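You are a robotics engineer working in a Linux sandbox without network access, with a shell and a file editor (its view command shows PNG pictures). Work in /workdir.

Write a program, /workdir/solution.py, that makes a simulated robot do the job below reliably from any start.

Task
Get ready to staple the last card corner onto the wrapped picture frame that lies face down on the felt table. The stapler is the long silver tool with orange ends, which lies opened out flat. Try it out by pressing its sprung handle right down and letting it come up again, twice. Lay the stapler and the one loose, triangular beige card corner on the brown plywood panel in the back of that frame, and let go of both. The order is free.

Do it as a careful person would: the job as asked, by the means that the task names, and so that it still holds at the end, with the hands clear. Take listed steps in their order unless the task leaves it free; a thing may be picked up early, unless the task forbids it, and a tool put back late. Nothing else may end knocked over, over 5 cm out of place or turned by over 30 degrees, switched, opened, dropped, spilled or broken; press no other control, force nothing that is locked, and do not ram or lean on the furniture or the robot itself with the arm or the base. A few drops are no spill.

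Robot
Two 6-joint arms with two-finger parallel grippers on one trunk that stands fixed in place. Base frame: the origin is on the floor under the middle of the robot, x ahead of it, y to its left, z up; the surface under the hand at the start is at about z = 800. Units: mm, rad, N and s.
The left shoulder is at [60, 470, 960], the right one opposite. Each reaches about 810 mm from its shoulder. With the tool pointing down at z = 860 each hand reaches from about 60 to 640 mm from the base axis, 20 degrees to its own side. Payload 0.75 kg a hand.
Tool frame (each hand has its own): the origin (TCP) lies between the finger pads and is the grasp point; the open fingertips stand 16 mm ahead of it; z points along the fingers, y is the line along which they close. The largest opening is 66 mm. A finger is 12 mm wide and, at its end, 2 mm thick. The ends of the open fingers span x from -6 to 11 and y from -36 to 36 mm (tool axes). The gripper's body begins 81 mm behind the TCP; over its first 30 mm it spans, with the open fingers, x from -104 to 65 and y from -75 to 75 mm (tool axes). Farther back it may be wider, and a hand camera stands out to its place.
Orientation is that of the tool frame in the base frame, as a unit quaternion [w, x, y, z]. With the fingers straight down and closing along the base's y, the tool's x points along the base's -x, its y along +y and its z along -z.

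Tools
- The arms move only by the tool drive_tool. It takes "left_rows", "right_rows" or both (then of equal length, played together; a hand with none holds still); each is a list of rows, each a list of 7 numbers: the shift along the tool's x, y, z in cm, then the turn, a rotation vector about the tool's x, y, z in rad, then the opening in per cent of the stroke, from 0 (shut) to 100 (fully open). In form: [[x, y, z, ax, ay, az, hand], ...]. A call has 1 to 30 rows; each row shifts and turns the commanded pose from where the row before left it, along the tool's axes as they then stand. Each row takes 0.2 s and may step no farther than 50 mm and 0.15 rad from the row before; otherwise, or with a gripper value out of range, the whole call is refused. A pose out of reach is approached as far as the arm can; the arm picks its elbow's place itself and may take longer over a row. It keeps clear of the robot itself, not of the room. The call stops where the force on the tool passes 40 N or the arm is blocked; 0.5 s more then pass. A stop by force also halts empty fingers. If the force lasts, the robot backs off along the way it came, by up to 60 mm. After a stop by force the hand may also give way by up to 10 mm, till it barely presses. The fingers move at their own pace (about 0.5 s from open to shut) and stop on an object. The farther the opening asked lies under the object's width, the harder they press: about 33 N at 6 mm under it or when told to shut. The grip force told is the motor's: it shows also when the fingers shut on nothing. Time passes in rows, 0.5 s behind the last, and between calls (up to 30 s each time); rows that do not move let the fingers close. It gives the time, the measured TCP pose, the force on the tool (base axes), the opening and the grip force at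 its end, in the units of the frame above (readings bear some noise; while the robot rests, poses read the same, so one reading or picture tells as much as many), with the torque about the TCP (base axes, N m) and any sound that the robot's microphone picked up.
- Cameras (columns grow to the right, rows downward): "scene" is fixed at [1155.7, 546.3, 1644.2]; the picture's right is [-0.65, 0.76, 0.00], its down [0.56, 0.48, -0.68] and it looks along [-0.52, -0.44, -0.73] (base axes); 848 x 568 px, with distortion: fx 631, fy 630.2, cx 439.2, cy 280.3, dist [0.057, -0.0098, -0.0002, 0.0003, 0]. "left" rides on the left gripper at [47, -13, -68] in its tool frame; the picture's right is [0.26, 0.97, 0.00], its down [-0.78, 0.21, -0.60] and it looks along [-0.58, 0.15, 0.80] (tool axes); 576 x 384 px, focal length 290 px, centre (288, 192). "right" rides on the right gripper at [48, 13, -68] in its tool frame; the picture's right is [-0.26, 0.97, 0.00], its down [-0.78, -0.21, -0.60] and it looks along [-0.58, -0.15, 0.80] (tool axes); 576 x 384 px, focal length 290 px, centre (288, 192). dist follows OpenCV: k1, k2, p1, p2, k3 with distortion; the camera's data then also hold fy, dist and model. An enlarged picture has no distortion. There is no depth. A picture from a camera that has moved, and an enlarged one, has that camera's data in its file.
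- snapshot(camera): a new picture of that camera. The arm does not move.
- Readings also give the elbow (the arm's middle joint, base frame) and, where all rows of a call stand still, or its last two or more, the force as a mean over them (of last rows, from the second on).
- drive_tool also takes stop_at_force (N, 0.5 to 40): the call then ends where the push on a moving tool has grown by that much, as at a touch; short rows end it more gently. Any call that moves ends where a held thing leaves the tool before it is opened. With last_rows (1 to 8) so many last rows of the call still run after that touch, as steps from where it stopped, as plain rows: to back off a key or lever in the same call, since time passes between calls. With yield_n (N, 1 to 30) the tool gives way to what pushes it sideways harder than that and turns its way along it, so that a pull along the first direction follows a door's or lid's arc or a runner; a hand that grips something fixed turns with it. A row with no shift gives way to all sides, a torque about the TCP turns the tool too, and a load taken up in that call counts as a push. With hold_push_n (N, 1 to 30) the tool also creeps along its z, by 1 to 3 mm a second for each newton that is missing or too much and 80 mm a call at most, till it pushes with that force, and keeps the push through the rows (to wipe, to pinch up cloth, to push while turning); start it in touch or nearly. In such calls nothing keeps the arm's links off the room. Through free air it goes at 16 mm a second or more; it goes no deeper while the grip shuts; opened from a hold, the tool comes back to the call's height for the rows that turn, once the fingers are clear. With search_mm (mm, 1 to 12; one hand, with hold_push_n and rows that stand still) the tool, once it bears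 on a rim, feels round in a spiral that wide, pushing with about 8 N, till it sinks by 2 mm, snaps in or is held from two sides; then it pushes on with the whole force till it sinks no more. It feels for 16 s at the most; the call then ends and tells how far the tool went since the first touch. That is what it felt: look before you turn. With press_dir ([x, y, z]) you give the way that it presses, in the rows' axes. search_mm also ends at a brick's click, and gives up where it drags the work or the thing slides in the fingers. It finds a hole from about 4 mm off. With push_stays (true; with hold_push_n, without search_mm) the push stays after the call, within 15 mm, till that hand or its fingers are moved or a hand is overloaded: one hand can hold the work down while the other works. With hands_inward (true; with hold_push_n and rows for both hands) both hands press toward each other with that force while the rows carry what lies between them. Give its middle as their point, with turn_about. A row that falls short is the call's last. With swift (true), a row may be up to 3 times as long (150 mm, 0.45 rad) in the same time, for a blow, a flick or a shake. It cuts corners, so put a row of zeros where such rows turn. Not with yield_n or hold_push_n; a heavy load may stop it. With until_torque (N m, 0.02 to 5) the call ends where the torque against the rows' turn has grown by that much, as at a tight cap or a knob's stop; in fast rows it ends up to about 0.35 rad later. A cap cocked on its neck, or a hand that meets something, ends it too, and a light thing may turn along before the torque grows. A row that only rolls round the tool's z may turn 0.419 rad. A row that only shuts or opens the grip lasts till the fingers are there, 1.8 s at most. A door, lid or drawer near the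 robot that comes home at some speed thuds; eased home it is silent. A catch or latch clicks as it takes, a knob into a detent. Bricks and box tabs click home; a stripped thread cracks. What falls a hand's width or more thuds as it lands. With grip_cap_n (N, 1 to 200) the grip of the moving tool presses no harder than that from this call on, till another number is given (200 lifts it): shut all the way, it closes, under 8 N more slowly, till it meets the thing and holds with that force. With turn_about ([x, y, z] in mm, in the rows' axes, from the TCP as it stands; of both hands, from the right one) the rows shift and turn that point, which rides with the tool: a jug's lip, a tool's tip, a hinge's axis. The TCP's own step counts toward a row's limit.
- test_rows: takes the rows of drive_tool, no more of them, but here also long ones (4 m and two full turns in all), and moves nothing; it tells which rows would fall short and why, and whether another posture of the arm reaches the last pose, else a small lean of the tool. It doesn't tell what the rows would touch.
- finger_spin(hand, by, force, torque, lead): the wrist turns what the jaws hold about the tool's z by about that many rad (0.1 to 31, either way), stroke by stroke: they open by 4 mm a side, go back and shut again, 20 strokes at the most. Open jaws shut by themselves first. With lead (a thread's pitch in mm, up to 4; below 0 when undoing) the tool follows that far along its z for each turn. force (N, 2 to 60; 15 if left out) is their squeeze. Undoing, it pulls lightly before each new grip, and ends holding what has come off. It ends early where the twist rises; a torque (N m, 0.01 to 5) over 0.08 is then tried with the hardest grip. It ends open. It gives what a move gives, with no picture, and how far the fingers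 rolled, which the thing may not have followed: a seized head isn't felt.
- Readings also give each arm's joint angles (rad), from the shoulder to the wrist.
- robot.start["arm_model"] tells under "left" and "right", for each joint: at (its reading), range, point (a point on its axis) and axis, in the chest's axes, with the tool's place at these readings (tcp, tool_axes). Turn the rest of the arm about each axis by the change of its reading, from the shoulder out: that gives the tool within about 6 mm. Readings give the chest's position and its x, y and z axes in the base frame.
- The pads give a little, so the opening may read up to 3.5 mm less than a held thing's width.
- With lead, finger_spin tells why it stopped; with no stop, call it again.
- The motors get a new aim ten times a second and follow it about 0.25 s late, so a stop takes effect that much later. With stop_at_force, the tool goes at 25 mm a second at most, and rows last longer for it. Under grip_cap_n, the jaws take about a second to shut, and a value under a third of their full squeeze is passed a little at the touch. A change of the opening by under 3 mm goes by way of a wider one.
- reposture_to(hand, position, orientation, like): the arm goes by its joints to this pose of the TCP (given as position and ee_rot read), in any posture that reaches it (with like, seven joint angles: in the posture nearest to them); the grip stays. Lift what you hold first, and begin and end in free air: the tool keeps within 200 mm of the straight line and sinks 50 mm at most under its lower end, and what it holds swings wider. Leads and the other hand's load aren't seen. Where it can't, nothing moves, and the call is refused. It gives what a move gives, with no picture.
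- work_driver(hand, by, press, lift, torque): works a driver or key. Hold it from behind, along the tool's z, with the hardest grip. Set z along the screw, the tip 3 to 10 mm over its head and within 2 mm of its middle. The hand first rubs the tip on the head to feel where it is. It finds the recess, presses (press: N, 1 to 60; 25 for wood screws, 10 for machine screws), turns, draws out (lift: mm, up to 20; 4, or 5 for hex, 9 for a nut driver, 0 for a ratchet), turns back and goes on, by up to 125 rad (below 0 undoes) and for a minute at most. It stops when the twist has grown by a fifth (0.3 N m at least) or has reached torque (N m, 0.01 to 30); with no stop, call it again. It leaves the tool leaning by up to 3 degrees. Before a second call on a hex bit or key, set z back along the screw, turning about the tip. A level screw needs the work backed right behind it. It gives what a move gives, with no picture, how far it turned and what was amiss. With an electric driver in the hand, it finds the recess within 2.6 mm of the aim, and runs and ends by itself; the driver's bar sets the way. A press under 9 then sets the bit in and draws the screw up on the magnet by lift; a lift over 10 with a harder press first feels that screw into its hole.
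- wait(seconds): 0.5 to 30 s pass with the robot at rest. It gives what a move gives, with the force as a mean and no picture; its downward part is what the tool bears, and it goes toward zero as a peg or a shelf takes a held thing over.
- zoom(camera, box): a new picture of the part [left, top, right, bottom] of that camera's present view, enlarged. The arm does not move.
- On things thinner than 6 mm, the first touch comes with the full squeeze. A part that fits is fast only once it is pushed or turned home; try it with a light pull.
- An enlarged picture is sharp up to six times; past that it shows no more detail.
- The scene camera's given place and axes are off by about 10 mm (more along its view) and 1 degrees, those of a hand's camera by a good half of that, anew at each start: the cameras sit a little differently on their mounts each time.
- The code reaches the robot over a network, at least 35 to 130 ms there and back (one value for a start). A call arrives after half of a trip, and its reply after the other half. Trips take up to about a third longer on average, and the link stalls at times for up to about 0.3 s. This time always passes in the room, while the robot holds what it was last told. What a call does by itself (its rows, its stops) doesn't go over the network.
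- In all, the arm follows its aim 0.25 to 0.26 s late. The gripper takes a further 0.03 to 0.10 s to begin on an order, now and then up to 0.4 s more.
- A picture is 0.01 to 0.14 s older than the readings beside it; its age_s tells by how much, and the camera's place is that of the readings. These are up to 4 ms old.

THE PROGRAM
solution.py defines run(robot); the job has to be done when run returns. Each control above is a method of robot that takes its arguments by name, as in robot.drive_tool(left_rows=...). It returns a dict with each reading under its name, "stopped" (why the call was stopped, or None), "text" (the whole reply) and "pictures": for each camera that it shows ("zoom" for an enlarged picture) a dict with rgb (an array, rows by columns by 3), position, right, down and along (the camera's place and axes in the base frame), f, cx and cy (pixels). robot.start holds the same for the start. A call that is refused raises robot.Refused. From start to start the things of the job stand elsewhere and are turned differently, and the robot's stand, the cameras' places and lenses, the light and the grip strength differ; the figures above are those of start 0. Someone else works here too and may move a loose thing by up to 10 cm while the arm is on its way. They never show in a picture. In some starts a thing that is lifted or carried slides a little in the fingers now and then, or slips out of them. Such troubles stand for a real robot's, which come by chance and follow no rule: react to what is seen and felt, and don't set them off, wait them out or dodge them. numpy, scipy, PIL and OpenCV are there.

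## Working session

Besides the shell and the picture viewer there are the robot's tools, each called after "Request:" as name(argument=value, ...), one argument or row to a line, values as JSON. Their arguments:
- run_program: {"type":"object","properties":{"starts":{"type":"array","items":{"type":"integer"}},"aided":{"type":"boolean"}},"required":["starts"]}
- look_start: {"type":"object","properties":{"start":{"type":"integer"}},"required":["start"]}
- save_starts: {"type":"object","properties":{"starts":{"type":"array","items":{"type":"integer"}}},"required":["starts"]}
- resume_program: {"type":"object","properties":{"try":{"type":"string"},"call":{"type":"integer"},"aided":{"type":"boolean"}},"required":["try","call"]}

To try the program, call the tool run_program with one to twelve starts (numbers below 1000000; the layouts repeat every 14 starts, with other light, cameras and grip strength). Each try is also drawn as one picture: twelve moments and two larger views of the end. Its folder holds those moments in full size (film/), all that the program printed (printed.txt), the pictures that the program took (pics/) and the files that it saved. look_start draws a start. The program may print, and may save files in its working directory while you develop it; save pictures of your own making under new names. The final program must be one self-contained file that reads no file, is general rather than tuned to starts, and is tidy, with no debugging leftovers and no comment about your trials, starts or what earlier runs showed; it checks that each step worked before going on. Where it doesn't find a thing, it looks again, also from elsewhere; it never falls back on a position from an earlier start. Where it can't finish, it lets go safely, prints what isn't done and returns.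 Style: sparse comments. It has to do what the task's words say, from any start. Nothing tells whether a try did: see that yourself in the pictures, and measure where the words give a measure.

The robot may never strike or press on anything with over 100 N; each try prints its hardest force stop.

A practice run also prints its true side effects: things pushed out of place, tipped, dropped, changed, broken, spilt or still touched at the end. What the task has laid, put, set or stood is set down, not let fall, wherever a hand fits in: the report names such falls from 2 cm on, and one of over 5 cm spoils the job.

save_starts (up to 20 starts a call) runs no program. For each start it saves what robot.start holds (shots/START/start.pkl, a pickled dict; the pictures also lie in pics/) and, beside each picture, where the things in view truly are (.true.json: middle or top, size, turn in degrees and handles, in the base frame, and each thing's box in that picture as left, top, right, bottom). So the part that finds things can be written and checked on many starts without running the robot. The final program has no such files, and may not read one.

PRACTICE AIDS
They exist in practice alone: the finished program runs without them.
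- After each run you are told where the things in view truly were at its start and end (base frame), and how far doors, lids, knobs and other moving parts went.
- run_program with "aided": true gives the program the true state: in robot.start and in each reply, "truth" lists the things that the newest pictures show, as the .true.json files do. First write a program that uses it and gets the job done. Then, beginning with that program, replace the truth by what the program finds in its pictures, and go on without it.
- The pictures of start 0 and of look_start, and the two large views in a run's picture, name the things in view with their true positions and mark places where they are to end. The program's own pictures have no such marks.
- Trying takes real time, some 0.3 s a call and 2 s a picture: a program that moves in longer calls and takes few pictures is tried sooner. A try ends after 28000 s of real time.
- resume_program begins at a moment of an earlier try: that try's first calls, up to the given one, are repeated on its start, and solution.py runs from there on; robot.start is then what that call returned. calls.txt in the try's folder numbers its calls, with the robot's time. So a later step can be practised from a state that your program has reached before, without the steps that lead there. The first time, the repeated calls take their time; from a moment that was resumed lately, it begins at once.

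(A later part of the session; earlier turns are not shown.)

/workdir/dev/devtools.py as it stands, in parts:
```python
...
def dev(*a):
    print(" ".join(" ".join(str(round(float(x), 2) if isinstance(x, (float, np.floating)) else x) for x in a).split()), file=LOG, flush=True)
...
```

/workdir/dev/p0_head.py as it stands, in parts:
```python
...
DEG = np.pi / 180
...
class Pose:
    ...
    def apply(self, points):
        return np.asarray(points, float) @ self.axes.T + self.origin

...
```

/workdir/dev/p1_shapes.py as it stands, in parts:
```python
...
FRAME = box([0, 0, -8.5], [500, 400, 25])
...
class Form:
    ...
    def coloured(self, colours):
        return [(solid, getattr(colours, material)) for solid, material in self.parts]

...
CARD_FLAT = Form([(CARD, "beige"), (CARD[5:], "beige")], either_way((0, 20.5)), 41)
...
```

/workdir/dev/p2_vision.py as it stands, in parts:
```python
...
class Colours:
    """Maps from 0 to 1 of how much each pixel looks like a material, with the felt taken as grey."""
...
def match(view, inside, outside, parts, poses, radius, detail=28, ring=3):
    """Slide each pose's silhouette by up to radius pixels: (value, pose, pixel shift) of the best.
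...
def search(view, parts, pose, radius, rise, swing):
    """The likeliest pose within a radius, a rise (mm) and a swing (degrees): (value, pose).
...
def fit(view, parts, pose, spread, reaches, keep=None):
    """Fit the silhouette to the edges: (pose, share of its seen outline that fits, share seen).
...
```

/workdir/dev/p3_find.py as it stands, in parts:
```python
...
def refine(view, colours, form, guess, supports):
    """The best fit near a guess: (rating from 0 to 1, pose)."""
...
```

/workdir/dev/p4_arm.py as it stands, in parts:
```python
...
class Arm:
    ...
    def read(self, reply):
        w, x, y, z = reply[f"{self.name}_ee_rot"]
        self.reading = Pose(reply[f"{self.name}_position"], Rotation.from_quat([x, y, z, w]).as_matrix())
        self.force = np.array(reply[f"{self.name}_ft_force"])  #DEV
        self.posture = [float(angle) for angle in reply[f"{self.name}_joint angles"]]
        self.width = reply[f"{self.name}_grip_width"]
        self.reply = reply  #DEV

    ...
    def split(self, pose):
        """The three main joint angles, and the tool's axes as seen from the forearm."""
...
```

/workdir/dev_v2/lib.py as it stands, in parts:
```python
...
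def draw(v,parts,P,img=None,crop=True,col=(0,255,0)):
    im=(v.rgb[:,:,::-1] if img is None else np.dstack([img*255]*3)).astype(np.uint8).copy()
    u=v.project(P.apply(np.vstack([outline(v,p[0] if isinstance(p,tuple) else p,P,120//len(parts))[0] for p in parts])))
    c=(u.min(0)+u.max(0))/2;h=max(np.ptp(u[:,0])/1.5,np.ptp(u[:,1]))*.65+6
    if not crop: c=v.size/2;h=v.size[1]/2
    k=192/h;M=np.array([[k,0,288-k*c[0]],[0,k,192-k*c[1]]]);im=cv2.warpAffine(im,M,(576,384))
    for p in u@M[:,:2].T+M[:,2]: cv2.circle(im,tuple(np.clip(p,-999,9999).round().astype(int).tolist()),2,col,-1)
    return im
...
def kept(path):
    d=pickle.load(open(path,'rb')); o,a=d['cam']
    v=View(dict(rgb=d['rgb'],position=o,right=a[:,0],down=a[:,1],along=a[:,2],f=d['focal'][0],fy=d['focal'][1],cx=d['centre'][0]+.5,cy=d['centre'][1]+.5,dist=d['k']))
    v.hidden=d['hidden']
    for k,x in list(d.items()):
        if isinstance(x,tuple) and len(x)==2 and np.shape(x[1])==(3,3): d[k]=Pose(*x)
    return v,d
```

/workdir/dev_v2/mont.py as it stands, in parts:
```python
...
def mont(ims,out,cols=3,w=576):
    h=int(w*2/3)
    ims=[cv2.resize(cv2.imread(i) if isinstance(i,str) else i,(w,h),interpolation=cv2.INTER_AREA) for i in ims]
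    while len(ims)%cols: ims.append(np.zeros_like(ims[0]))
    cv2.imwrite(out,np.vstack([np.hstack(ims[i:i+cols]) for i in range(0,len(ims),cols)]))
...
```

```bash
cd /workdir && cat dev/p2_*.py dev/p3_*.py; cat dev/devtools.py; cat dev/lib.py; cat dev/show.sh; ls runs/020_start107 | head -20
```

```text
# ---------------------------------------------------------------- colours

def ramp(value, low, high):
    return np.clip((value - low) / (high - low), 0, 1).astype(np.float32)


class Colours:
    """Maps from 0 to 1 of how much each pixel looks like a material, with the felt taken as grey."""

    def __init__(self, view):
        cast, level = np.zeros(2), np.log(70)
        for radius in (0.22, 0.14, 0.1):
            felt = (np.abs(view.tint - cast).max(-1) < radius) & (np.abs(view.light - np.log(77)) < 0.8)
            if felt.mean() > 0.02:
                cast, level = np.median(view.tint[felt], 0), np.median(view.light[felt])
        red, yellow = np.moveaxis(view.tint - cast, -1, 0).astype(np.float32)
        light = view.light - level
        spot = int(36 * view.focal[0] / max(view.pose.origin[2] - TABLE_Z - 50, 50))
        redder = cv2.morphologyEx(cv2.medianBlur(red, 3), cv2.MORPH_TOPHAT, np.ones((spot | 1,) * 2, np.uint8))
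        self.warm = np.maximum(ramp(red + yellow, 0.14, 0.28) * ramp(light, -1.1, -0.8),
                               ramp(red + yellow, 0.06, 0.14) * ramp(light, 0.4, 0.6))
        self.orange = (ramp(red, 0.12, 0.26) * ramp(red - yellow, 0.55, 0.35) * ramp(light, -0.7, -0.4)
                       * ramp(redder, -0.03, 0.22))
        self.glow = self.orange * red * ramp(yellow - 2 * red, 0.35, 0.05)
        self.steel = ramp(yellow, 0.4, 0.05)
        self.tape = ramp(yellow - red, 0.12, 0.3) * ramp(yellow, 0.4, 0.55)
        self.beige = self.warm * ramp(yellow - 1.3 * red, -0.14, 0.0) * ramp(yellow, 0.85, 0.55)
        self.plywood = ramp(red, 0.1, 0.2) * (1 - self.tape)
        self.untaped = ramp(yellow - red, 0.4, -0.02)
        self.dark = ramp(view.rgb[..., 0] - view.rgb[..., 2] / 2, 85, 50)


# ---------------------------------------------------------------- matching shapes to pictures

def silhouette(corners, shape):
    mask = np.zeros(shape, np.uint8)
    for pixels in corners:
        hull = cv2.convexHull(np.round(pixels * 8).astype(np.int32))
        cv2.fillConvexPoly(mask, hull, 1, shift=3)
    return mask


def grown(mask, pixels):
    return cv2.dilate(mask, cv2.getStructuringElement(cv2.MORPH_ELLIPSE, (2 * pixels + 1,) * 2))


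def match(view, inside, outside, parts, poses, radius, detail=28, ring=3):
    """Slide each pose's silhouette by up to radius pixels: (value, pose, pixel shift) of the best.

    It should cover high values of inside and be ringed by high values of outside."""
    drawn = [[view.project(pose.apply(part)) for part in parts] for pose in poses]
    spans = np.array([[np.vstack(d).min(0), np.vstack(d).max(0)] for d in drawn])
    step = max(1.0, np.median((spans[:, 1] - spans[:, 0]).max(1)) / detail)
    slack = int(np.ceil(radius / step))
    origin = spans[:, 0].min(0) - (slack + ring + 2) * step
    columns, rows = ((spans[:, 1].max(0) - origin) / step).astype(int) + slack + ring + 4
    grid = origin + step * np.stack(np.meshgrid(np.arange(columns), np.arange(rows)), -1)
    seen = view.sees(grid)
    maps = [np.where(seen, sample(image, grid), 0.5).astype(np.float32) for image in (inside, outside)]
    best = (-1.0, poses[0], np.zeros(2))
    for pose, corners, span in zip(poses, drawn, spans):
        low, high = ((span - origin) / step).astype(int) + [[-ring - 1], [ring + 2]]
        body = silhouette([(c - origin) / step - low for c in corners], tuple(high - low)[::-1])
        window = np.s_[low[1] - slack:high[1] + slack, low[0] - slack:high[0] + slack]
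        value = sum(cv2.matchTemplate(image[window], (mask / max(mask.sum(), 1)).astype(np.float32), cv2.TM_CCORR)
                    for image, mask in zip(maps, (body, grown(body, ring) - body))) - 1
        _, top, _, at = cv2.minMaxLoc(value)
        if top > best[0]:
            best = (top, pose, (np.array(at) - slack) * step)
    return best


def outline(view, part, pose, count):
    """Model points along a part's silhouette, with their outward directions in the picture."""
    pixels = view.project(pose.apply(part))
    hull = cv2.convexHull(pixels.astype(np.float32), returnPoints=False).ravel()
    after = np.roll(hull, -1)
    sides = pixels[after] - pixels[hull]
    lengths = np.linalg.norm(sides, axis=1) + 1e-9
    ends = np.cumsum(lengths)
    along = (np.arange(count) + 0.5) / count * ends[-1]
    side = np.searchsorted(ends, along)
    rest = ((ends[side] - along) / lengths[side])[:, None]
    return part[hull[side]] * rest + part[after[side]] * (1 - rest), sides[side, ::-1] * [1, -1] / lengths[side, None]


def edge_strength(inner, outer):
    """How clearly a material ends between two samples, each of its score and the tones."""
    jump = ramp(np.linalg.norm(inner[1:] - outer[1:], axis=0), 0.1, 0.5)
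    return 0.6 * (inner[0] - outer[0]) + (0.12 + 0.28 * inner[0]) * jump


def search(view, parts, pose, radius, rise, swing):
    """The likeliest pose within a radius, a rise (mm) and a swing (degrees): (value, pose).

    parts are pairs of a convex solid and the map of its material."""
    def ticks(limit, step):
        return np.arange(-(limit // step), limit // step + 1) * step

    pivot = pose.apply(parts[0][0].mean(0))
    shifts = np.stack(np.meshgrid(ticks(radius, 3), ticks(radius, 3), ticks(rise, 4)), -1).reshape(-1, 1, 3)
    best = (-np.inf, pose)
    for angle in ticks(swing, 3):
        turned, value = pose.turned(rot_z(angle * DEG), pivot), -np.linalg.norm(shifts[:, 0], axis=1) / 400
        for solid, score in parts:
            points, normals = outline(view, solid, turned, 20)
            pixels = view.project(turned.apply(points) + shifts)
            across = normals * max(1.5, 2 * view.scale_at(turned.apply(solid.mean(0))))
            inner, outer = (np.array([sample(image, pixels + side * across) for image in (score, *view.tones)])
                            for side in (-1, 1))
            seen = view.sees(pixels)
            value += (seen * edge_strength(inner, outer)).sum(1) / np.maximum(seen.sum(1), 12) / len(parts)
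        if value.max() > best[0]:
            best = (value.max(), turned.shifted(shifts[value.argmax(), 0]))
    return best


def edge_offsets(view, score, pixels, normals, reach):
    """How far along each normal the material ends, and how clear that edge is."""
    half = int(np.clip(reach / 2, 5, 8))
    steps = np.arange(-2 * reach - half, 2 * reach + half + 1) / 2
    line = pixels[:, None] + steps[:, None] * normals[:, None]
    sums = np.cumsum([sample(image, line) for image in (score, *view.tones)], -1) / half
    fall = edge_strength(sums[..., half:-half] - sums[..., :-2 * half], sums[..., 2 * half:] - sums[..., half:-half])
    places = steps[half:-half] + 0.25
    best = (fall * (1 - 0.3 * (places / reach) ** 2)).argmax(1)
    offsets = places[best]

    # The exact place is where the colour is half way from the inner to the outer one.
    fine = offsets[:, None] + np.linspace(-2.5, 2.5, 11)
    line = pixels[:, None] + fine[..., None] * normals[:, None]
    colour = np.stack([sample(view.rgb[..., c], line) for c in range(3)], -1)
    outer = colour[:, -2:].mean(1, keepdims=True)
    span = colour[:, :2].mean(1, keepdims=True) - outer
    contrast = (span ** 2).sum(-1)
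    share = np.clip(((colour - outer) * span).sum(-1) / (contrast + 1e-6), 0, 1)
    offsets = offsets + np.where(contrast[:, 0] > 400, (share.mean(1) - 0.5) * 5.5, 0)
    return offsets, fall[np.arange(len(best)), best]


def fit(view, parts, pose, spread, reaches, keep=None):
    """Fit the silhouette to the edges: (pose, share of its seen outline that fits, share seen).

    spread tells how far the pose may be off: mm along, then degrees about its own x, y and z."""
    spread = np.array(spread, float) * [1, 1, 1, DEG, DEG, DEG]
    middle = pose.apply(np.mean([solid.mean(0) for solid, _ in parts], 0))

    def moved(change):
        shift, rotation = (change * spread).reshape(2, 3) @ pose.axes.T
        return pose.turned(turn(rotation), middle).shifted(shift)

    def edges(solid, score, now, reach):
        points, normals = outline(view, solid, now, 160 // len(parts))
        pixels = view.project(now.apply(points))
        return points, normals, pixels, *edge_offsets(view, score, pixels, normals, reach)

    change = np.zeros(6)
    for reach in reaches:
        found = [edges(solid, score, moved(change), reach) for solid, score in parts]
        points, normals, pixels, offsets, fall = map(np.concatenate, zip(*found))
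        seen = view.sees(pixels) & (keep(points) if keep else True)
        slopes = np.column_stack([((view.project(moved(change + d).apply(points)) - pixels) * normals).sum(1)
                                  for d in np.eye(6) * 1e-3]) * 1e3
        tolerance, step = max(0.8, reach / 3), np.zeros(6)
        for widen in (3, 2, 1, 1):
            misfit = (offsets - slopes @ step) / (tolerance * widen)
            weights = seen * ramp(fall, 0.1, 0.7) / (1 + misfit ** 2) ** 2 / (1 + tolerance) ** 2
            step = np.linalg.solve(slopes.T * weights @ slopes + np.eye(6), slopes.T @ (weights * offsets) - change)
        change = change + step
    close = np.abs(offsets - slopes @ step) < np.maximum(1.5, view.scale_at(moved(change).apply(points)))
    return moved(change), (seen & close & (fall > 0.18)).sum() / max(seen.sum(), 1), seen.mean()


# ---------------------------------------------------------------- finding things

def within_work(points):
    """Whether places lie in front of the robot and about within its reach."""
    return (points[..., 0] > 170) & (points[..., 0] < 850) & (np.abs(points[..., 1]) < 650)


def distinct(poses, distance=15):
    kept = []
    for pose in poses:
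        if all(np.abs(pose.apply(30 * np.eye(3)) - other.apply(30 * np.eye(3))).max() > distance for other in kept):
            kept.append(pose)
    return kept


def guess_panel(view, colours):
    """The panel as a brown rectangle ringed by yellow tape: (value, pose)."""
    cell, centre = 6.0, np.array([750.0, 100.0, PANEL_Z])
    ticks = np.arange(-750, 751, cell)
    grid = np.stack(np.meshgrid(ticks, ticks, [0.0]), -1)[:, :, 0]
    body = np.pad(np.ones(np.round(2 * PANEL_HALF[::-1] / cell).astype(int), np.float32), 5)
    best = (-1.0, None)
    for yaw in np.arange(-90, 90, 3) * DEG:
        plane = Pose(centre, rot_z(yaw))
        pixels = view.project(plane.apply(grid))
        value = sum(cv2.filter2D(np.where(view.sees(pixels), sample(image, pixels), 0.4), -1, mask / mask.sum())
                    for image, mask in ((colours.plywood, body), (colours.tape, 1 - body))) - 1
        _, top, _, (column, row) = cv2.minMaxLoc(value)
        if top > best[0]:
            best = (top, Pose(plane.apply(grid[row, column]), plane.axes))
    return best


def guess_stapler(view, colours, form, supports):
    """Poses that put the cap on an orange spot and the rest along edges, likeliest first."""
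    glow = cv2.medianBlur(colours.glow, 3)
    boxes = np.vstack([cv2.connectedComponentsWithStats((glow > level).astype(np.uint8))[2]
                       for level in np.arange(0.05, 0.65, 0.07)])
    centres = boxes[:, :2] + (boxes[:, 2:4] - 1) / 2
    places = view.on_level(centres, TABLE_Z + 25)
    sizes = boxes[:, 2:4] / view.scale_at(places)[:, None]
    parts = form.coloured(colours)
    cap, cap_size = parts[0][0].mean(0), np.ptp(parts[0][0], axis=0)[:2].mean() + 4
    misfit = np.abs(np.log(sizes / cap_size)).sum(1) + 9 * ~within_work(places)
    starts = [lying(*(view.on_level(centres[spot], level + cap[2]) - cap), 0)
              for spot in np.argsort(misfit) if misfit[spot] < 1.4
              for level in (TABLE_Z, PANEL_Z) if level == TABLE_Z or clearance(places[[spot]], supports[0]) < 100]
    guesses = [search(view, parts, start, 6, 0, 180) for start in distinct(starts, 5)[:10]]
    return distinct(pose for value, pose in sorted(guesses, key=first, reverse=True) if value > 0.15)[:3]


def guess_card(view, colours, form, supports):
    """Poses at which a card corner's silhouette covers a beige patch, likeliest first."""
    cell = int(np.clip((view.pose.origin[2] - TABLE_Z) / 4, 40, 100))
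    rows, columns = np.nonzero((cv2.blur(colours.beige, (5, 5)) > 0.6) & (view.hidden == 0))
    spots = view.on_level(np.column_stack([columns, rows]), TABLE_Z + 13)[:, :2]
    guesses = []
    for x, y in np.unique(np.round(spots[within_work(spots)] / cell), axis=0) * cell:
        level = form.settled(lying(x, y, 0, 0), supports).origin[2]
        radius = 0.75 * cell * view.scale_at([x, y, level])
        poses = [lying(x, y, level, yaw) @ lying(*-form.middle[:2], 0, 0) for yaw in np.arange(0, 360, 15) * DEG]
        value, pose, shift = match(view, colours.beige, 1 - colours.beige, [form.solid], poses, radius)
        pixel = view.project(pose.apply(form.middle)) + shift
        for _ in range(3):
            middle = pose.apply(form.middle)
            pose = form.settled(pose.shifted(view.on_level(pixel, middle[2]) - middle), supports)
        guesses.append((value, pose))
    return distinct(pose for value, pose in sorted(guesses, key=first, reverse=True) if value > 0.45)[:6]


def refine(view, colours, form, guess, supports):
    """The best fit near a guess: (rating from 0 to 1, pose)."""
    parts, fits = form.coloured(colours), []
    for rest in distinct((form.settled(guess, supports, margin) for margin in (0, -14, 14)), 4):
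        value, pose = search(view, parts, rest, 15, 4, 9)
        pose, quality, seen = fit(view, parts, pose, (6, 6, 2, 1, 1 if is_level(rest) else 4, 4), (12, 6, 3, 3))
        if is_level(rest):
            pose = pose.turned(rot_z(pose.yaw) @ pose.axes.T, pose.apply(form.middle))
        fits.append(((value + quality * min(1, seen / 0.8)) / 2, pose))
    return max(fits, key=first)


def is_level(pose):
    return pose.axes[2, 2] > np.cos(4 * DEG)


class Clutter:
    """What a picture shows on the table besides bare felt, as a map of distances from it."""

    CELL = 4.0

    def __init__(self, view, known):
        self.corner = np.array([100.0, -700.0])
        grid = np.stack(np.meshgrid(np.arange(200), np.arange(350)), -1) * self.CELL + self.corner
        pixels = view.project(np.dstack([grid, np.full(grid.shape[:2], TABLE_Z + 8)]))
        light = (cv2.blur(view.light, (2, 2)) * 40).astype(np.uint8)
        odd = (light - cv2.medianBlur(light, 41).astype(np.float32) > 12) | (cv2.blur(Colours(view).warm, (3, 3)) > 0.6)
        odd = odd.astype(np.uint8) & ~grown(silhouette([view.project(solid) for solid in known], odd.shape), 12)
        self.odd = odd  #DEV
        bare = cv2.blur(sample(odd.astype(np.float32), pixels), (5, 5)) < 0.15
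        self.room = cv2.distanceTransform(bare.astype(np.uint8), cv2.DIST_L2, 3) * self.CELL

    def room_at(self, points):
        return sample(self.room, (points[..., :2] - self.corner) / self.CELL).min(-1)




import pickle
np.set_printoptions(precision=1, suppress=True, linewidth=200)
LOG = open("dev.txt", "w") if __name__ != "lib" else None
def dev(*a):
    print(" ".join(" ".join(str(round(float(x), 2) if isinstance(x, (float, np.floating)) else x) for x in a).split()), file=LOG, flush=True)
def truth(reply):
    t = reply.get("truth") or []
    return {x["name"]: x for x in (t if isinstance(t, list) else t["things"])}
def extra(reply):
    return [l for l in reply["text"].split("\n") if not l.startswith(("left_", "right_", "chest", "time", "left joints", "right joints", "stops so far"))]

def truly(job, thing, tag=""):
    if not job.robot.start.get("truth"): return
    t = truth(job.robot.snapshot(camera="scene"))
    out = []
    if thing is job.stapler and "stapler" in t and "stapler handle" in t:
        out = [np.array(t["stapler handle"]["pivot"]) - [0, 0, 8], t["stapler"]["yaw"], "tilt", t["stapler"]["tilt"], "base", t.get("stapler base", {}).get("now")]
    if thing is job.card and "card corner" in t:
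        c = t["card corner"]; yaw = wrap((c["yaw"] + 135) * DEG)
        out = [c["centre"] + rot_z(yaw) @ [0, -3, -13], yaw / DEG, "tilt", c["tilt"]]
    dev("  TRUE", tag, thing.name, *out)

KEPT = [0]
def true_pose(job, thing):
    if not job.robot.start.get("truth"): return None
    t = truth(job.robot.snapshot(camera="scene"))
    if thing is job.stapler and "stapler" in t and "stapler handle" in t:
        return (*(np.array(t["stapler handle"]["pivot"]) - [0, 0, 8]), t["stapler"]["yaw"] * DEG, t["stapler"]["tilt"])
    if thing is job.card and "card corner" in t:
        c = t["card corner"]; yaw = wrap((c["yaw"] + 135) * DEG)
        return (*(c["centre"] + rot_z(yaw) @ [0, -3, -13]), yaw, c["tilt"])
def keep(tag, view, job=None, thing=None, arm=None, **info):
    KEPT[0] += 1
    P = lambda p: p and (p.origin, p.axes)
    d = dict(tag=tag, rgb=view.rgb.astype(np.uint8), cam=P(view.pose), focal=view.focal, centre=view.centre, k=(view.k1, view.k2), hidden=view.hidden,
             thing=thing and thing.name, pose=thing and P(thing.pose), true=thing and true_pose(job, thing), tool=arm and P(arm.pose), width=arm and arm.width,
             panel=job and P(job.panel), **{k: P(v) if isinstance(v, Pose) else v for k, v in info.items()})
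    pickle.dump(d, open(f"v{KEPT[0]:03d}_{tag}.pkl", "wb"))
    return d["true"]

SABOTAGE = 0
def sabotage(job, arm, thing, route):
    n = job.__dict__.setdefault("drops", {})
    if n.get(thing.name, 0) >= SABOTAGE or route[-1].origin[0] < 620: return
    n[thing.name] = n.get(thing.name, 0) + 1
    rng = np.random.default_rng(int(abs(arm.reading.origin).sum() * 100))
    k = len(route) - int(rng.integers(2, 15 if thing is job.stapler else 11))
    arm.trace(route[:max(k, 1)])
    arm.trace([route[max(k, 1) - 1].shifted([*rng.uniform(-8, 8, 2), 0])])
    arm.grip(min(arm.width + 12, 66))
    arm.trace([p.shifted(25 * UP) for p in route[max(k, 1) - 1:k + 3]])
    arm.grip(0)
    raise Trouble("SABOTAGE")
import pickle,json,time,sys,glob
sys.path.insert(0,'/workdir/dev')
from mont import mont
from kin import pose as rpose
exec(''.join(open(f).read() for f in sorted(glob.glob('/workdir/dev/p[0-9]_*.py'))))
np.set_printoptions(precision=1,suppress=True,linewidth=200)
def draw(v,parts,P,img=None,crop=True,col=(0,255,0)):
    im=(v.rgb[:,:,::-1] if img is None else np.dstack([img*255]*3)).astype(np.uint8).copy()
    u=v.project(P.apply(np.vstack([outline(v,p[0] if isinstance(p,tuple) else p,P,120//len(parts))[0] for p in parts])))
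    c=(u.min(0)+u.max(0))/2;h=max(np.ptp(u[:,0])/1.5,np.ptp(u[:,1]))*.65+6
    if not crop: c=v.size/2;h=v.size[1]/2
    k=192/h;M=np.array([[k,0,288-k*c[0]],[0,k,192-k*c[1]]]);im=cv2.warpAffine(im,M,(576,384))
    for p in u@M[:,:2].T+M[:,2]: cv2.circle(im,tuple(np.clip(p,-999,9999).round().astype(int).tolist()),2,col,-1)
    return im
def dev(*a): print(*a)
def load(path):
    d=json.load(open(path[:-4]+'.json')); d['rgb']=cv2.imread(path)[:,:,::-1]; return View(d)
class Rb:
    def __init__(s,k): s.start=pickle.load(open(f'/workdir/shots/{k}/start.pkl','rb'))
def hand(L,path,width=66):
    v=load(path); nominal=getattr(L,'nominal',None) or L.mount; L.nominal=nominal
    L.reading=v.pose@nominal.inverse(); L.width=width
    v.pose=L.pose@L.mount
    if L.calibrated: v.hidden=finger_mask(v,L.pose,width)
    L.view=lambda: v
    return v
def kept(path):
    d=pickle.load(open(path,'rb')); o,a=d['cam']
    v=View(dict(rgb=d['rgb'],position=o,right=a[:,0],down=a[:,1],along=a[:,2],f=d['focal'][0],fy=d['focal'][1],cx=d['centre'][0]+.5,cy=d['centre'][1]+.5,dist=d['k']))
    v.hidden=d['hidden']
    for k,x in list(d.items()):
        if isinstance(x,tuple) and len(x)==2 and np.shape(x[1])==(3,3): d[k]=Pose(*x)
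    return v,d
#!/bin/bash
for d in "$@"; do echo "== $d"; grep -v '^follow\|^recognise' /workdir/runs/$d/dev.txt | sed 's/array//g' | cut -c1-${W:-150} | head -${N:-60}; done
calls.txt
dev.txt
film
film.png
pics
printed.txt
solution.py
v001_look.pkl
v002_look.pkl
v003_look.pkl
v004_confirm.pkl
v005_confirm.pkl
v006_look.pkl
v007_look.pkl
v008_confirm.pkl
v009_confirm.pkl
v010_confirm.pkl
v011_confirm.pkl
v012_look.pkl
v013_look.pkl
```

```bash
cd /workdir && grep -n -v '^follow' runs/020_start107/dev.txt | sed -n '40,110p' | cut -c1-140; ls runs/020_start107/*.pkl | wc -l; ls runs/020_start107/*.pkl | sed -n '14,45p' | xargs -n1 basename | tr '\n' ' '
```

```text
55:recognise card corner 0.42 0 [ 544. -162. 796.] 3
56:recognise card corner 0.48 0 [339. 21. 796.] 46
57:recognise card corner 0.22 0 [ 362. -545. 800.] -112
58:inspect left card corner [322.3 51.7 804.5] -179.04 0.0
59:over edge 457.95
61:recognise card corner 0.82 0 [322. 51. 803.] -179
62:recognise card corner 0.5 0 [339. 24. 796.] 46
63:recognise card corner 0.68 0 [321. 51. 803.] -179
64:inspect left card corner [321.9 51. 802.5] -178.95 0.0
65:transfer left card corner [ 0. 20.5 21.5] 39.0 to [742.8 275.1 824.7] 152.14 29
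67:confirm card corner 0.76 0.74 [-0.9 0.8 -2.3]
70:down [-0.1 0.4 -1.1] [ 2.7 -7.2 -1.4]
71:gripped card corner 39.4 [ 0.1 -0.4 -1.5]
72:in hand 0.93 0.94 39.4
75:in hand 0.87 1.22 39.1
79:lower 842.82 855.5 1.38 [-16.1 4. 0.5]
81:lower 842.66 855.5 0.16 [-9. 1.7 0.5]
85:recognise card corner 0.57 0 [749. 278. 824.] 152
86:recognise card corner 0.55 0 [587. 372. 828.] 63
87:recognise card corner 0.46 0 [842. 136. 829.] 28
88:recognise card corner 0.48 1 [603. 382. 827.] 26
89:recognise card corner 0.24 1 [738. 255. 829.] -24
90:recognise card corner 0.33 1 [729. 251. 833.] -42
91:recognise card corner 0.45 0 [ 803. -431. 800.] -1
92:recognise card corner 0.0 0 [744. 274. 829.] 143
93:recognise card corner 0.33 0 [ 748. -407. 800.] 177
94:recognise card corner 0.25 0 [ 807. -396. 796.] 178
95:recognise card corner 0.43 0 [ 852. -536. 800.] 64
96:recognise card corner 0.44 1 [ 809. -430. 800.] -39
97:recognise card corner 0.38 1 [ 765. -430. 800.] -39
98:recognise card corner 0.44 1 [ 818. -519. 800.] -149
99:recognise card corner 0.38 0 [ 553. -168. 800.] 41
100:recognise card corner 0.0 0 [744. 274. 829.] 143
101:recognise card corner 0.24 0 [ 558. -146. 796.] -178
102:recognise card corner 0.42 0 [ 559. -182. 800.] 3
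103:recognise card corner 0.35 0 [ 570. -153. 800.] -133
104:recognise card corner 0.57 1 [ 573. -180. 804.] -15
105:recognise card corner 0.39 0 [721. -69. 804.] -151
106:recognise card corner 0.0 0 [744. 274. 829.] 143
107:recognise card corner 0.37 0 [741. -90. 800.] -16
108:recognise card corner 0.58 0 [724. 65. 833.] 153
109:recognise card corner 0.47 1 [755. -63. 796.] 126
110:recognise card corner 0.36 1 [729. -75. 800.] -134
111:recognise card corner 0.45 1 [749. 43. 833.] 18
112:recognise card corner 0.45 1 [705. 58. 829.] -163
113:recognise card corner 0.35 0 [ 573. -151. 804.] -133
114:recognise card corner 0.0 0 [744. 274. 829.] 143
115:recognise card corner 0.25 0 [ 559. -146. 796.] -178
116:recognise card corner 0.42 0 [ 560. -182. 800.] 3
117:recognise card corner 0.38 0 [ 555. -168. 804.] 40
118:recognise card corner 0.57 1 [ 573. -180. 804.] -15
119:recognise card corner 0.36 0 [740. -91. 796.] -16
120:recognise card corner 0.0 0 [744. 274. 829.] 143
121:recognise card corner 0.65 0 [719. 64. 825.] 153
122:recognise card corner 0.47 1 [755. -63. 796.] 126
123:recognise card corner 0.35 1 [729. -75. 800.] -134
124:recognise card corner 0.45 1 [705. 58. 829.] -163
125:recognise card corner 0.32 0 [ 748. -407. 800.] 177
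126:recognise card corner 0.0 0 [744. 274. 829.] 143
127:recognise card corner 0.45 0 [ 803. -431. 800.] -1
128:recognise card corner 0.25 0 [ 807. -396. 796.] 178
129:recognise card corner 0.44 1 [ 808. -430. 800.] -39
130:recognise card corner 0.36 1 [ 765. -430. 800.] -39
132:recognise card corner 0.0 0 [744. 274. 829.] 143
133:recognise card corner 0.37 0 [ 544. -139. 800.] -175
134:recognise card corner 0.48 0 [ 543. -153. 799.] 3
135:recognise card corner 0.41 0 [577. 377. 824.] 64
136:recognise card corner 0.36 0 [ 545. -138. 800.] -172
137:recognise card corner 0.47 0 [570. 380. 828.] 66
138:recognise card corner 0.37 0 [705. -72. 800.] -151
139:recognise card corner 0.77 1 [ 632. -316. 800.] -56
78
v014_look.pkl v015_confirm.pkl v016_held.pkl v017_held.pkl v018_look.pkl v019_look.pkl v020_look.pkl v021_look.pkl v022_look.pkl v023_look.pkl v024_look.pkl v025_look.pkl v026_look.pkl v027_look.pkl v028_look.pkl v029_look.pkl v030_look.pkl v031_look.pkl v032_look.pkl v033_look.pkl v034_look.pkl v035_look.pkl v036_look.pkl v037_look.pkl v038_look.pkl v039_look.pkl v040_look.pkl v041_look.pkl v042_look.pkl v043_look.pkl v044_look.pkl v045_look.pkl 
```

```bash
cd /workdir && cat dev/mont.py; cat > tmp/t1.py <<'E'
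exec(open('/workdir/dev/lib.py').read())
ims=[]
v,d=kept('runs/020_start107/v018_look.pkl'); c=Colours(v)
sup=[d['panel'].apply(FRAME)]
r,p=refine(v,c,CARD_FLAT,d['pose'],sup); print(r,p.origin,p.yaw/DEG)
parts=CARD_FLAT.coloured(c)
print(search(v,parts,p,3,0,0)[0], fit(v,parts,p,(6,6,2,1,1,4),(3,3))[1:])
ims=[draw(v,CARD_FLAT.parts,p,crop=False),draw(v,CARD_FLAT.parts,p),draw(v,CARD_FLAT.parts,p,c.beige),draw(v,CARD_FLAT.parts,p,c.beige,crop=False)]
cv2.imwrite('tmp/a.png',np.vstack([np.hstack(ims[:2]),np.hstack(ims[2:])]))
E
python3 tmp/t1.py; grep -h -B12 '^over edge' runs/020_start10[0-6]/dev.txt | grep 'recognise' | awk '$0 ~ /82[0-9]\.\]/' | sort | uniq | head -50
```

```text
import cv2,sys,numpy as np
def mont(ims,out,cols=3,w=576):
    h=int(w*2/3)
    ims=[cv2.resize(cv2.imread(i) if isinstance(i,str) else i,(w,h),interpolation=cv2.INTER_AREA) for i in ims]
    while len(ims)%cols: ims.append(np.zeros_like(ims[0]))
    cv2.imwrite(out,np.vstack([np.hstack(ims[i:i+cols]) for i in range(0,len(ims),cols)]))
if __name__=='__main__':
    mont(sys.argv[3:],'/workdir/tmp/a.png',int(sys.argv[1]),int(sys.argv[2]))
0.5665637727210957 [748.9 277.6 824.1] 151.50532521192244
0.4838453769683838 (np.float64(0.6625), np.float64(1.0))
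recognise card corner 0.18 0 [717. 250. 823.] -54
recognise card corner 0.21 1 [737. 255. 823.] 51
recognise card corner 0.22 0 [725. 290. 823.] -52
recognise card corner 0.29 1 [583. 377. 822.] 70
recognise card corner 0.32 0 [800. 150. 826.] -163
recognise card corner 0.32 1 [728. 237. 827.] -51
recognise card corner 0.33 0 [585. 367. 822.] 107
recognise card corner 0.33 0 [715. 248. 823.] -73
recognise card corner 0.34 1 [726. 239. 827.] -42
recognise card corner 0.34 1 [729. 237. 827.] -48
recognise card corner 0.36 0 [716. 247. 827.] 15
recognise card corner 0.36 1 [737. 268. 827.] 108
recognise card corner 0.37 0 [808. 145. 823.] -167
recognise card corner 0.37 0 [822. 151. 825.] 170
recognise card corner 0.37 1 [738. 275. 826.] 112
recognise card corner 0.38 0 [730. 238. 827.] 14
recognise card corner 0.39 0 [741. 242. 822.] 16
recognise card corner 0.39 1 [566. 366. 826.] -73
recognise card corner 0.4 0 [758. 262. 821.] 117
recognise card corner 0.41 1 [573. 362. 826.] -74
recognise card corner 0.41 1 [735. 268. 826.] 106
recognise card corner 0.43 0 [826. 161. 827.] 169
recognise card corner 0.45 0 [592. 400. 827.] -167
recognise card corner 0.46 0 [595. 375. 822.] 62
recognise card corner 0.47 0 [840. 127. 825.] 31
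recognise card corner 0.49 0 [821. 132. 827.] 22
recognise card corner 0.49 0 [838. 127. 823.] 26
recognise card corner 0.5 0 [601. 369. 826.] 60
recognise card corner 0.54 0 [585. 370. 824.] 61
recognise card corner 0.56 0 [590. 417. 821.] 63
recognise card corner 0.59 0 [586. 374. 823.] 61
recognise card corner 0.6 0 [593. 373. 820.] 61
recognise card corner 0.62 0 [742. 274. 824.] 152
recognise card corner 0.67 0 [591. 372. 821.] 61
recognise card corner 0.7 0 [737. 269. 824.] 152
recognise card corner 0.71 0 [734. 239. 823.] -18
recognise card corner 0.72 0 [734. 239. 823.] -19
recognise card corner 0.72 0 [740. 268. 822.] 152
recognise card corner 0.74 0 [749. 303. 821.] 147
recognise card corner 0.76 0 [732. 247. 822.] -12
recognise card corner 0.76 0 [733. 247. 822.] -12
recognise stapler 0.12 0 [682. 317. 823.] 94
recognise stapler 0.13 0 [821. 446. 822.] 167
recognise stapler 0.16 0 [796. 349. 822.] -153
recognise stapler 0.17 0 [749. 103. 824.] 159
recognise stapler 0.17 0 [789. 349. 823.] -156
recognise stapler 0.17 0 [789. 351. 823.] -155
recognise stapler 0.17 0 [804. 394. 822.] -159
recognise stapler 0.18 0 [804. 338. 826.] -165
recognise stapler 0.19 0 [789. 348. 825.] -153
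```

View /workdir/tmp/a.png

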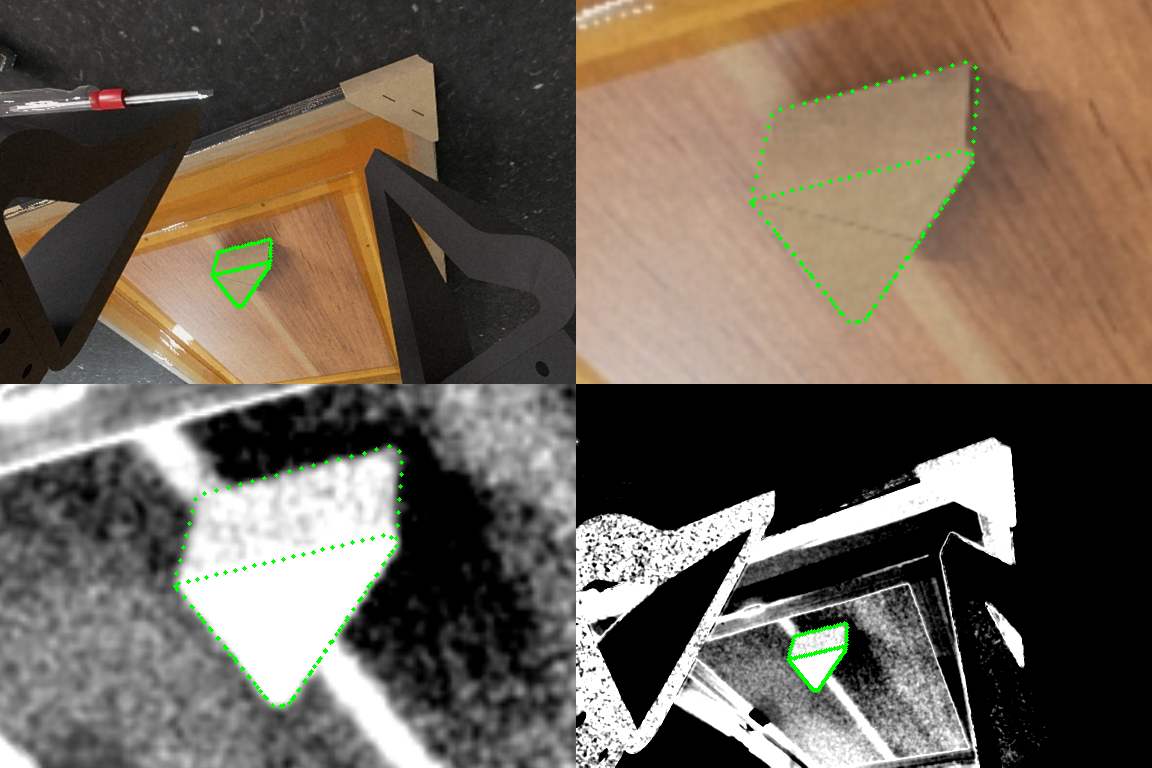

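```bash
cd /workdir && N=100 W=130 dev/show.sh 020_start103 | sed -n '14,75p'
```

```text
over edge 400.88
inspect left stapler [380.2 74.8 799.6] -92.24 0.0
transfer left stapler [35. 0. 21.5] 0.0 to [375.3 59.7 800. ] -172.0 20
confirm stapler 0.53 0.69 [-0.9 1. -1. ]
down [-1.2 1.5 -1.6] [ 1.2 -1.9 -1.4]
gripped stapler 15.2 [ 0.4 -0.7 0.9]
in hand 0.65 0.2 15.2
text ['stopped in row 10 (left hand): the held thing left the tool; the commanded pose is now the measured one']
anchor [0. 0. 0.] []
TROUBLE the left arm was stopped: stopped in row 10 (left hand): the held thing left the tool; the commanded pose is now the measu
inspect left stapler [380. 68.3 799.6] -91.37 0.0
over edge 401.58
inspect left stapler [380.3 69.4 799.7] -91.73 0.0
transfer left stapler [35. 0. 21.5] 0.0 to [375.3 59.7 800. ] -172.0 20
confirm stapler 0.53 0.71 [-0.7 0.9 -0.9]
down [ 0.3 -0.4 0.7] [ 2.7 -4.1 0.3]
gripped stapler 15.2 [ 0.3 -0.4 0.7]
in hand 0.6 0.1 15.2
text ['stopped in row 10 (left hand): the held thing left the tool; the commanded pose is now the measured one']
anchor [ 0.1 -0.1 0.4] []
TROUBLE the left arm was stopped: stopped in row 10 (left hand): the held thing left the tool; the commanded pose is now the measu
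inspect left card corner [295.9 182.6 802.6] 90.26 0.0
over edge 452.8
inspect left card corner [296.8 183.6 802.6] 90.23 0.0
transfer left card corner [ 0. 20.5 21.5] 39.0 to [748.8 299.7 822.2] 150.06 29
confirm card corner 0.77 0.91 [ 3.6 -1.7 -1.2]
down [ 0.8 -0.7 0.2] [-3. -0.2 1. ]
gripped card corner 39.0 [ 1.1 -0.6 0.3]
in hand 1.0 1.32 39.0
in hand 0.7 9.32 37.1
lower 847.33 855.5 1.39 [-8.9 2.1 1.7]
lower 845.92 855.5 1.41 [-8.2 1.9 0.2]
inspect left card corner [749.4 303.2 821.1] 146.5 0.0
over edge -24.02
inspect left stapler [378.9 64.9 799. ] -91.55 0.0
over edge 403.84
inspect left stapler [379.3 64.9 800.2] -91.44 0.0
transfer left stapler [35. 0. 21.5] 10.0 to [375.3 59.7 800. ] -172.0 20
confirm stapler 0.37 0.67 [-0.7 -1.4 -1.1]
down [ 0.8 1.5 -1.7] [ 5.9 -6.8 -0.5]
gripped stapler 15.2 [ 0.9 1.2 -1.5]
in hand 0.68 0.88 15.2
text ['stopped in row 10 (left hand): the held thing left the tool; the commanded pose is now the measured one']
anchor [0. 0. 0.1] []
TROUBLE the left arm was stopped: stopped in row 10 (left hand): the held thing left the tool; the commanded pose is now the measu
inspect left stapler [379.4 61. 798.8] -90.84 0.0
over edge 403.51
inspect left stapler [379.5 60.1 800.3] -90.89 0.0
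transfer left stapler [35. 0. 21.5] 10.0 to [375.3 59.7 800. ] -172.0 21
confirm stapler 0.36 0.73 [-0.3 0.3 -0.8]
down [-0.5 0.9 -1.3] [ 4. -5.8 -1.8]
gripped stapler 15.2 [-0.5 0.9 -1.3]
in hand 0.75 0.77 15.2
lower 819.4 834.5 3.62 [ 4.9 -5.8 2.7]
lower 818.38 834.5 1.01 [ 2.7 -3.2 3.8]
inspect left stapler [379.1 55.8 801.6] -172.08 0.0
over edge 455.37
inspect left stapler [379. 55.8 800.1] -171.5 0.0
transfer left stapler [35. 0. 21.5] 39.0 to [777.3 392.8 822.2] -164.94 33
confirm stapler 0.53 0.64 [ 1.3 1.3 -1.5]
down [-0.2 0.7 0.4] [ 0.2 -2.6 -1. ]
gripped stapler 15.6 [-0.2 0.5 0.6]
```

View /workdir/runs/020_start103/film.png

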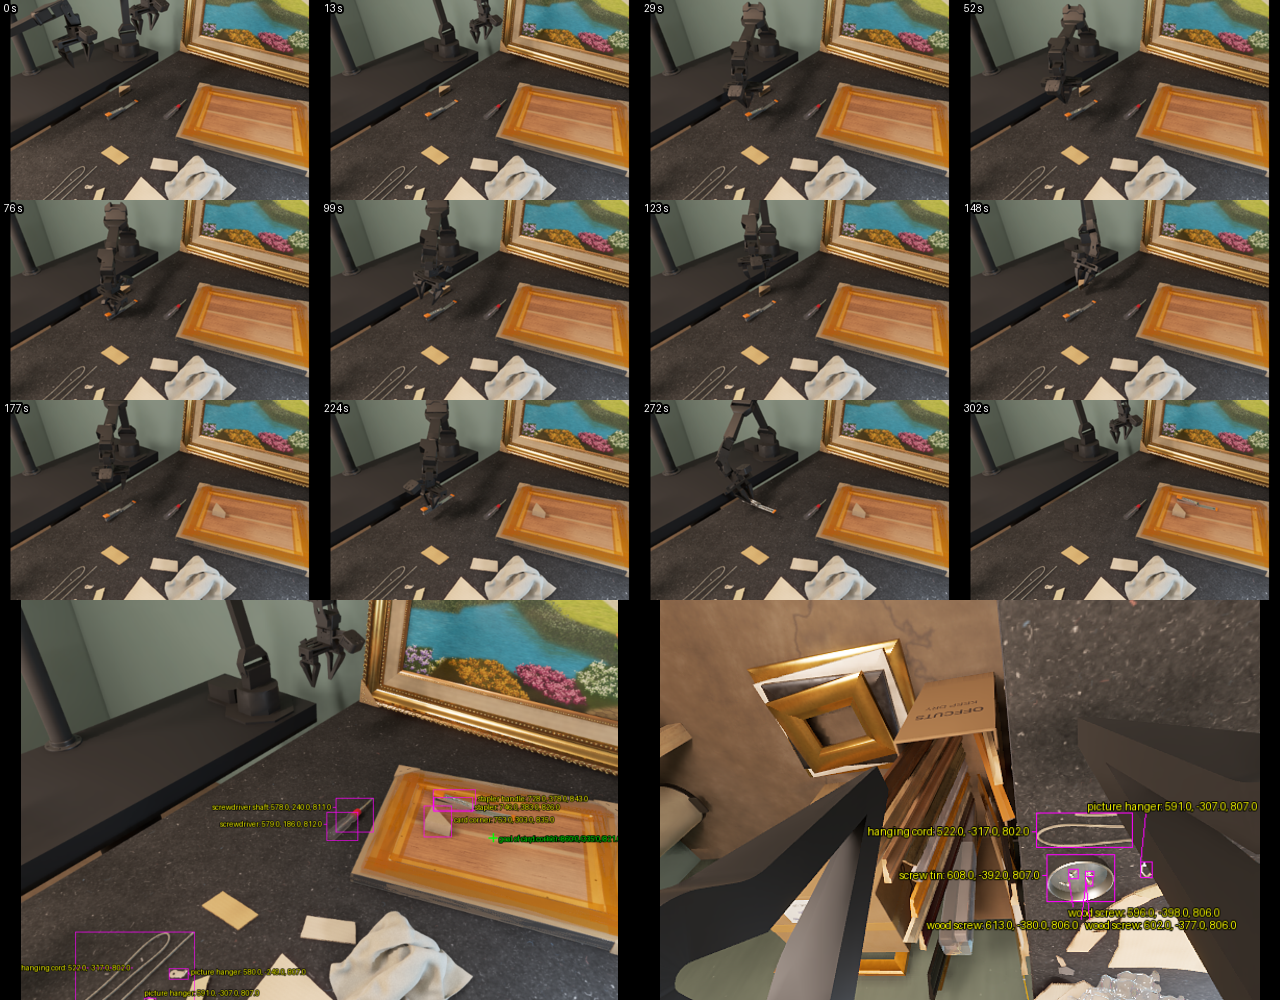

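```bash
cd /workdir && cat > tmp/t2.py <<'E'
import glob,re,collections
tot=collections.Counter();bad=collections.Counter()
for f in sorted(glob.glob('runs/*/dev.txt')):
    L=[l.strip() for l in open(f) if not l.startswith(('recognise',))]
    idx=[i for i,l in enumerate(L) if l.startswith('transfer')]
    for n,(a,b) in enumerate(zip(idx,idx[1:]+[len(L)])):
        m=re.match(r'transfer (\w+) (stapler|card corner) \[(.*?)\] ([\d.]+)',L[a])
        if not m: continue
        seg=L[a:b]
        g=[i for i,l in enumerate(seg) if l.startswith('gripped')]
        if not g: continue
        key=(m[2],round(float(m[4])))
        tot[key]+=1
        s=[i for i,l in enumerate(seg) if ('left the tool' in l and l.startswith('text')) or 'slipped out' in l]
        if s:
            bad[key]+=1
            nf=sum(l.startswith('follow') for l in seg[g[0]:s[0]])
            print(f.split('/')[1],'n',n,m[1],key,m[3].split(),seg[g[0]][8:],'calls after grip',nf,re.findall(r'row \d+',seg[s[0]]))
for k in sorted(tot): print(k,bad[k],tot[k])
E
python3 tmp/t2.py; grep -n 'left the tool' -B6 runs/020_start103/calls.txt | cut -c1-220 | head -20; sed -n 1,3p runs/020_start103/calls.txt | cut -c1-200
```

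```text
011_start15 n 0 left ('stapler', 39) ['35.', '0.', '21.5'] stapler 15.6 [-0.3 1.4 -0.7] calls after grip 1 ['row 10']
011_start24 n 0 left ('stapler', 22) ['35.', '0.', '21.5'] stapler 15.2 [-0.1 0. -1.1] calls after grip 1 ['row 25']
012_start24 n 2 left ('stapler', 39) ['35.', '0.', '21.5'] stapler 15.6 [ 1.7 -0.7 5.1] calls after grip 0 ['row 9']
013_start15 n 0 left ('stapler', 39) ['35.', '0.', '21.5'] stapler 15.2 [ 1.3 0.6 -0.5] calls after grip 0 ['row 9']
014_start7 n 1 left ('stapler', 39) ['35.', '0.', '21.5'] stapler 15.6 [-0.9 0.4 -1. ] calls after grip 1 ['row 12']
015_start34 n 0 left ('stapler', 35) ['45.', '0.', '21.5'] stapler 14.9 [-1. -0.2 0.7] calls after grip 1 ['row 28']
016_start1 n 0 left ('stapler', 39) ['35.', '0.', '21.5'] stapler 15.5 [ 0.5 -0.7 0.3] calls after grip 1 ['row 10']
017_start7 n 1 left ('stapler', 39) ['35.', '0.', '21.5'] stapler 15.6 [-0.7 0.9 0.6] calls after grip 0 ['row 10']
018_start63 n 2 left ('stapler', 39) ['10.', '0.', '21.5'] stapler 15.6 [ 0.7 1.2 -0.3] calls after grip 0 ['row 10']
018_start63 n 5 left ('stapler', 39) ['10.', '0.', '21.5'] stapler 15.6 [ 0.4 0.6 -2. ] calls after grip 1 ['row 8']
019_start63 n 1 left ('stapler', 39) ['35.', '0.', '21.5'] stapler 15.4 [-0.2 0.3 0.2] calls after grip 1 ['row 11']
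020_start103 n 0 left ('stapler', 0) ['35.', '0.', '21.5'] stapler 15.2 [ 0.4 -0.7 0.9] calls after grip 0 ['row 10']
020_start103 n 1 left ('stapler', 0) ['35.', '0.', '21.5'] stapler 15.2 [ 0.3 -0.4 0.7] calls after grip 0 ['row 10']
020_start103 n 3 left ('stapler', 10) ['35.', '0.', '21.5'] stapler 15.2 [ 0.9 1.2 -1.5] calls after grip 0 ['row 10']
020_start105 n 1 left ('stapler', 39) ['35.', '0.', '21.5'] stapler 15.2 [-0.2 0.8 -1. ] calls after grip 1 ['row 11']
('card corner', 10) 0 17
('card corner', 22) 0 1
('card corner', 37) 0 1
('card corner', 39) 0 61
('stapler', 0) 2 2
('stapler', 10) 1 20
('stapler', 22) 1 8
('stapler', 35) 1 4
('stapler', 37) 0 1
('stapler', 39) 10 69
('stapler', 45) 0 5
1 2.6 s reposture_to
2 4.2 s reposture_to
3 4.3 s snapshot
```

```bash
cd /workdir && sed -n '36,62p' runs/020_start103/calls.txt | tr '\n' ';'; echo; grep -n '' runs/020_start103/dev.txt | grep -v recognise | sed -n '/transfer/,/TROUBLE/p' | head -14 | cut -c1-150; cat > tmp/t3.py <<'E'
exec(open('/workdir/dev/lib.py').read())
fs=sorted(glob.glob('runs/020_start103/v*held.pkl'))
mont([kept(f)[0].rgb[:,:,::-1].astype(np.uint8) for f in [fs[0],fs[4],fs[5],fs[6]]],'tmp/a.png',2)
E
python3 tmp/t3.py
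```

```text
36 64.2 s snapshot;37 67.5 s drive_tool;38 67.6 s snapshot;39 70.4 s drive_tool;40 72.8 s drive_tool;41 74.4 s drive_tool;42 75.6 s drive_tool;43 75.7 s snapshot;44 78.7 s drive_tool;45 79.5 s reposture_to;46 80.7 s drive_tool;47 83.2 s drive_tool;48 88.6 s drive_tool;49 88.7 s snapshot;50 99.4 s drive_tool;51 99.5 s snapshot;52 102.3 s drive_tool;53 102.4 s snapshot;54 105.0 s drive_tool;55 107.2 s drive_tool;56 108.5 s drive_tool;57 108.6 s snapshot;58 111.6 s drive_tool;59 112.5 s reposture_to;60 113.7 s drive_tool;61 116.1 s drive_tool;62 122.8 s drive_tool;
36:transfer left stapler [35. 0. 21.5] 0.0 to [375.3 59.7 800. ] -172.0 20
37:follow [-1. 1. -1.] [ 2.6 -7.1 7.5] [-0.9 -1.2 -1.9]
38:confirm stapler 0.53 0.69 [-0.9 1. -1. ]
39:follow [ 1. -1. 1.] [ 2.3 -1.2 9.7] [-0.3 -0.9 2.1]
40:follow [1. 1. 1.] [ 0.9 -1.2 -3.1] [-1.3 1.4 -1.5]
41:down [-1.2 1.5 -1.6] [ 1.2 -1.9 -1.4]
42:follow [ 0. 0. -1.] [0. 0. 2.6] [ 0.6 -0.5 0.8]
43:gripped stapler 15.2 [ 0.4 -0.7 0.9]
44:in hand 0.65 0.2 15.2
45:text ['stopped in row 10 (left hand): the held thing left the tool; the commanded pose is now the measured one']
46:anchor [0. 0. 0.] []
47:TROUBLE the left arm was stopped: stopped in row 10 (left hand): the held thing left the tool; the commanded pose is now the measured one
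58:transfer left stapler [35. 0. 21.5] 0.0 to [375.3 59.7 800. ] -172.0 20
59:follow [-1. 1. -1.] [ 0.5 -1.3 -0.4] [-0.7 -0. -0.9]
```

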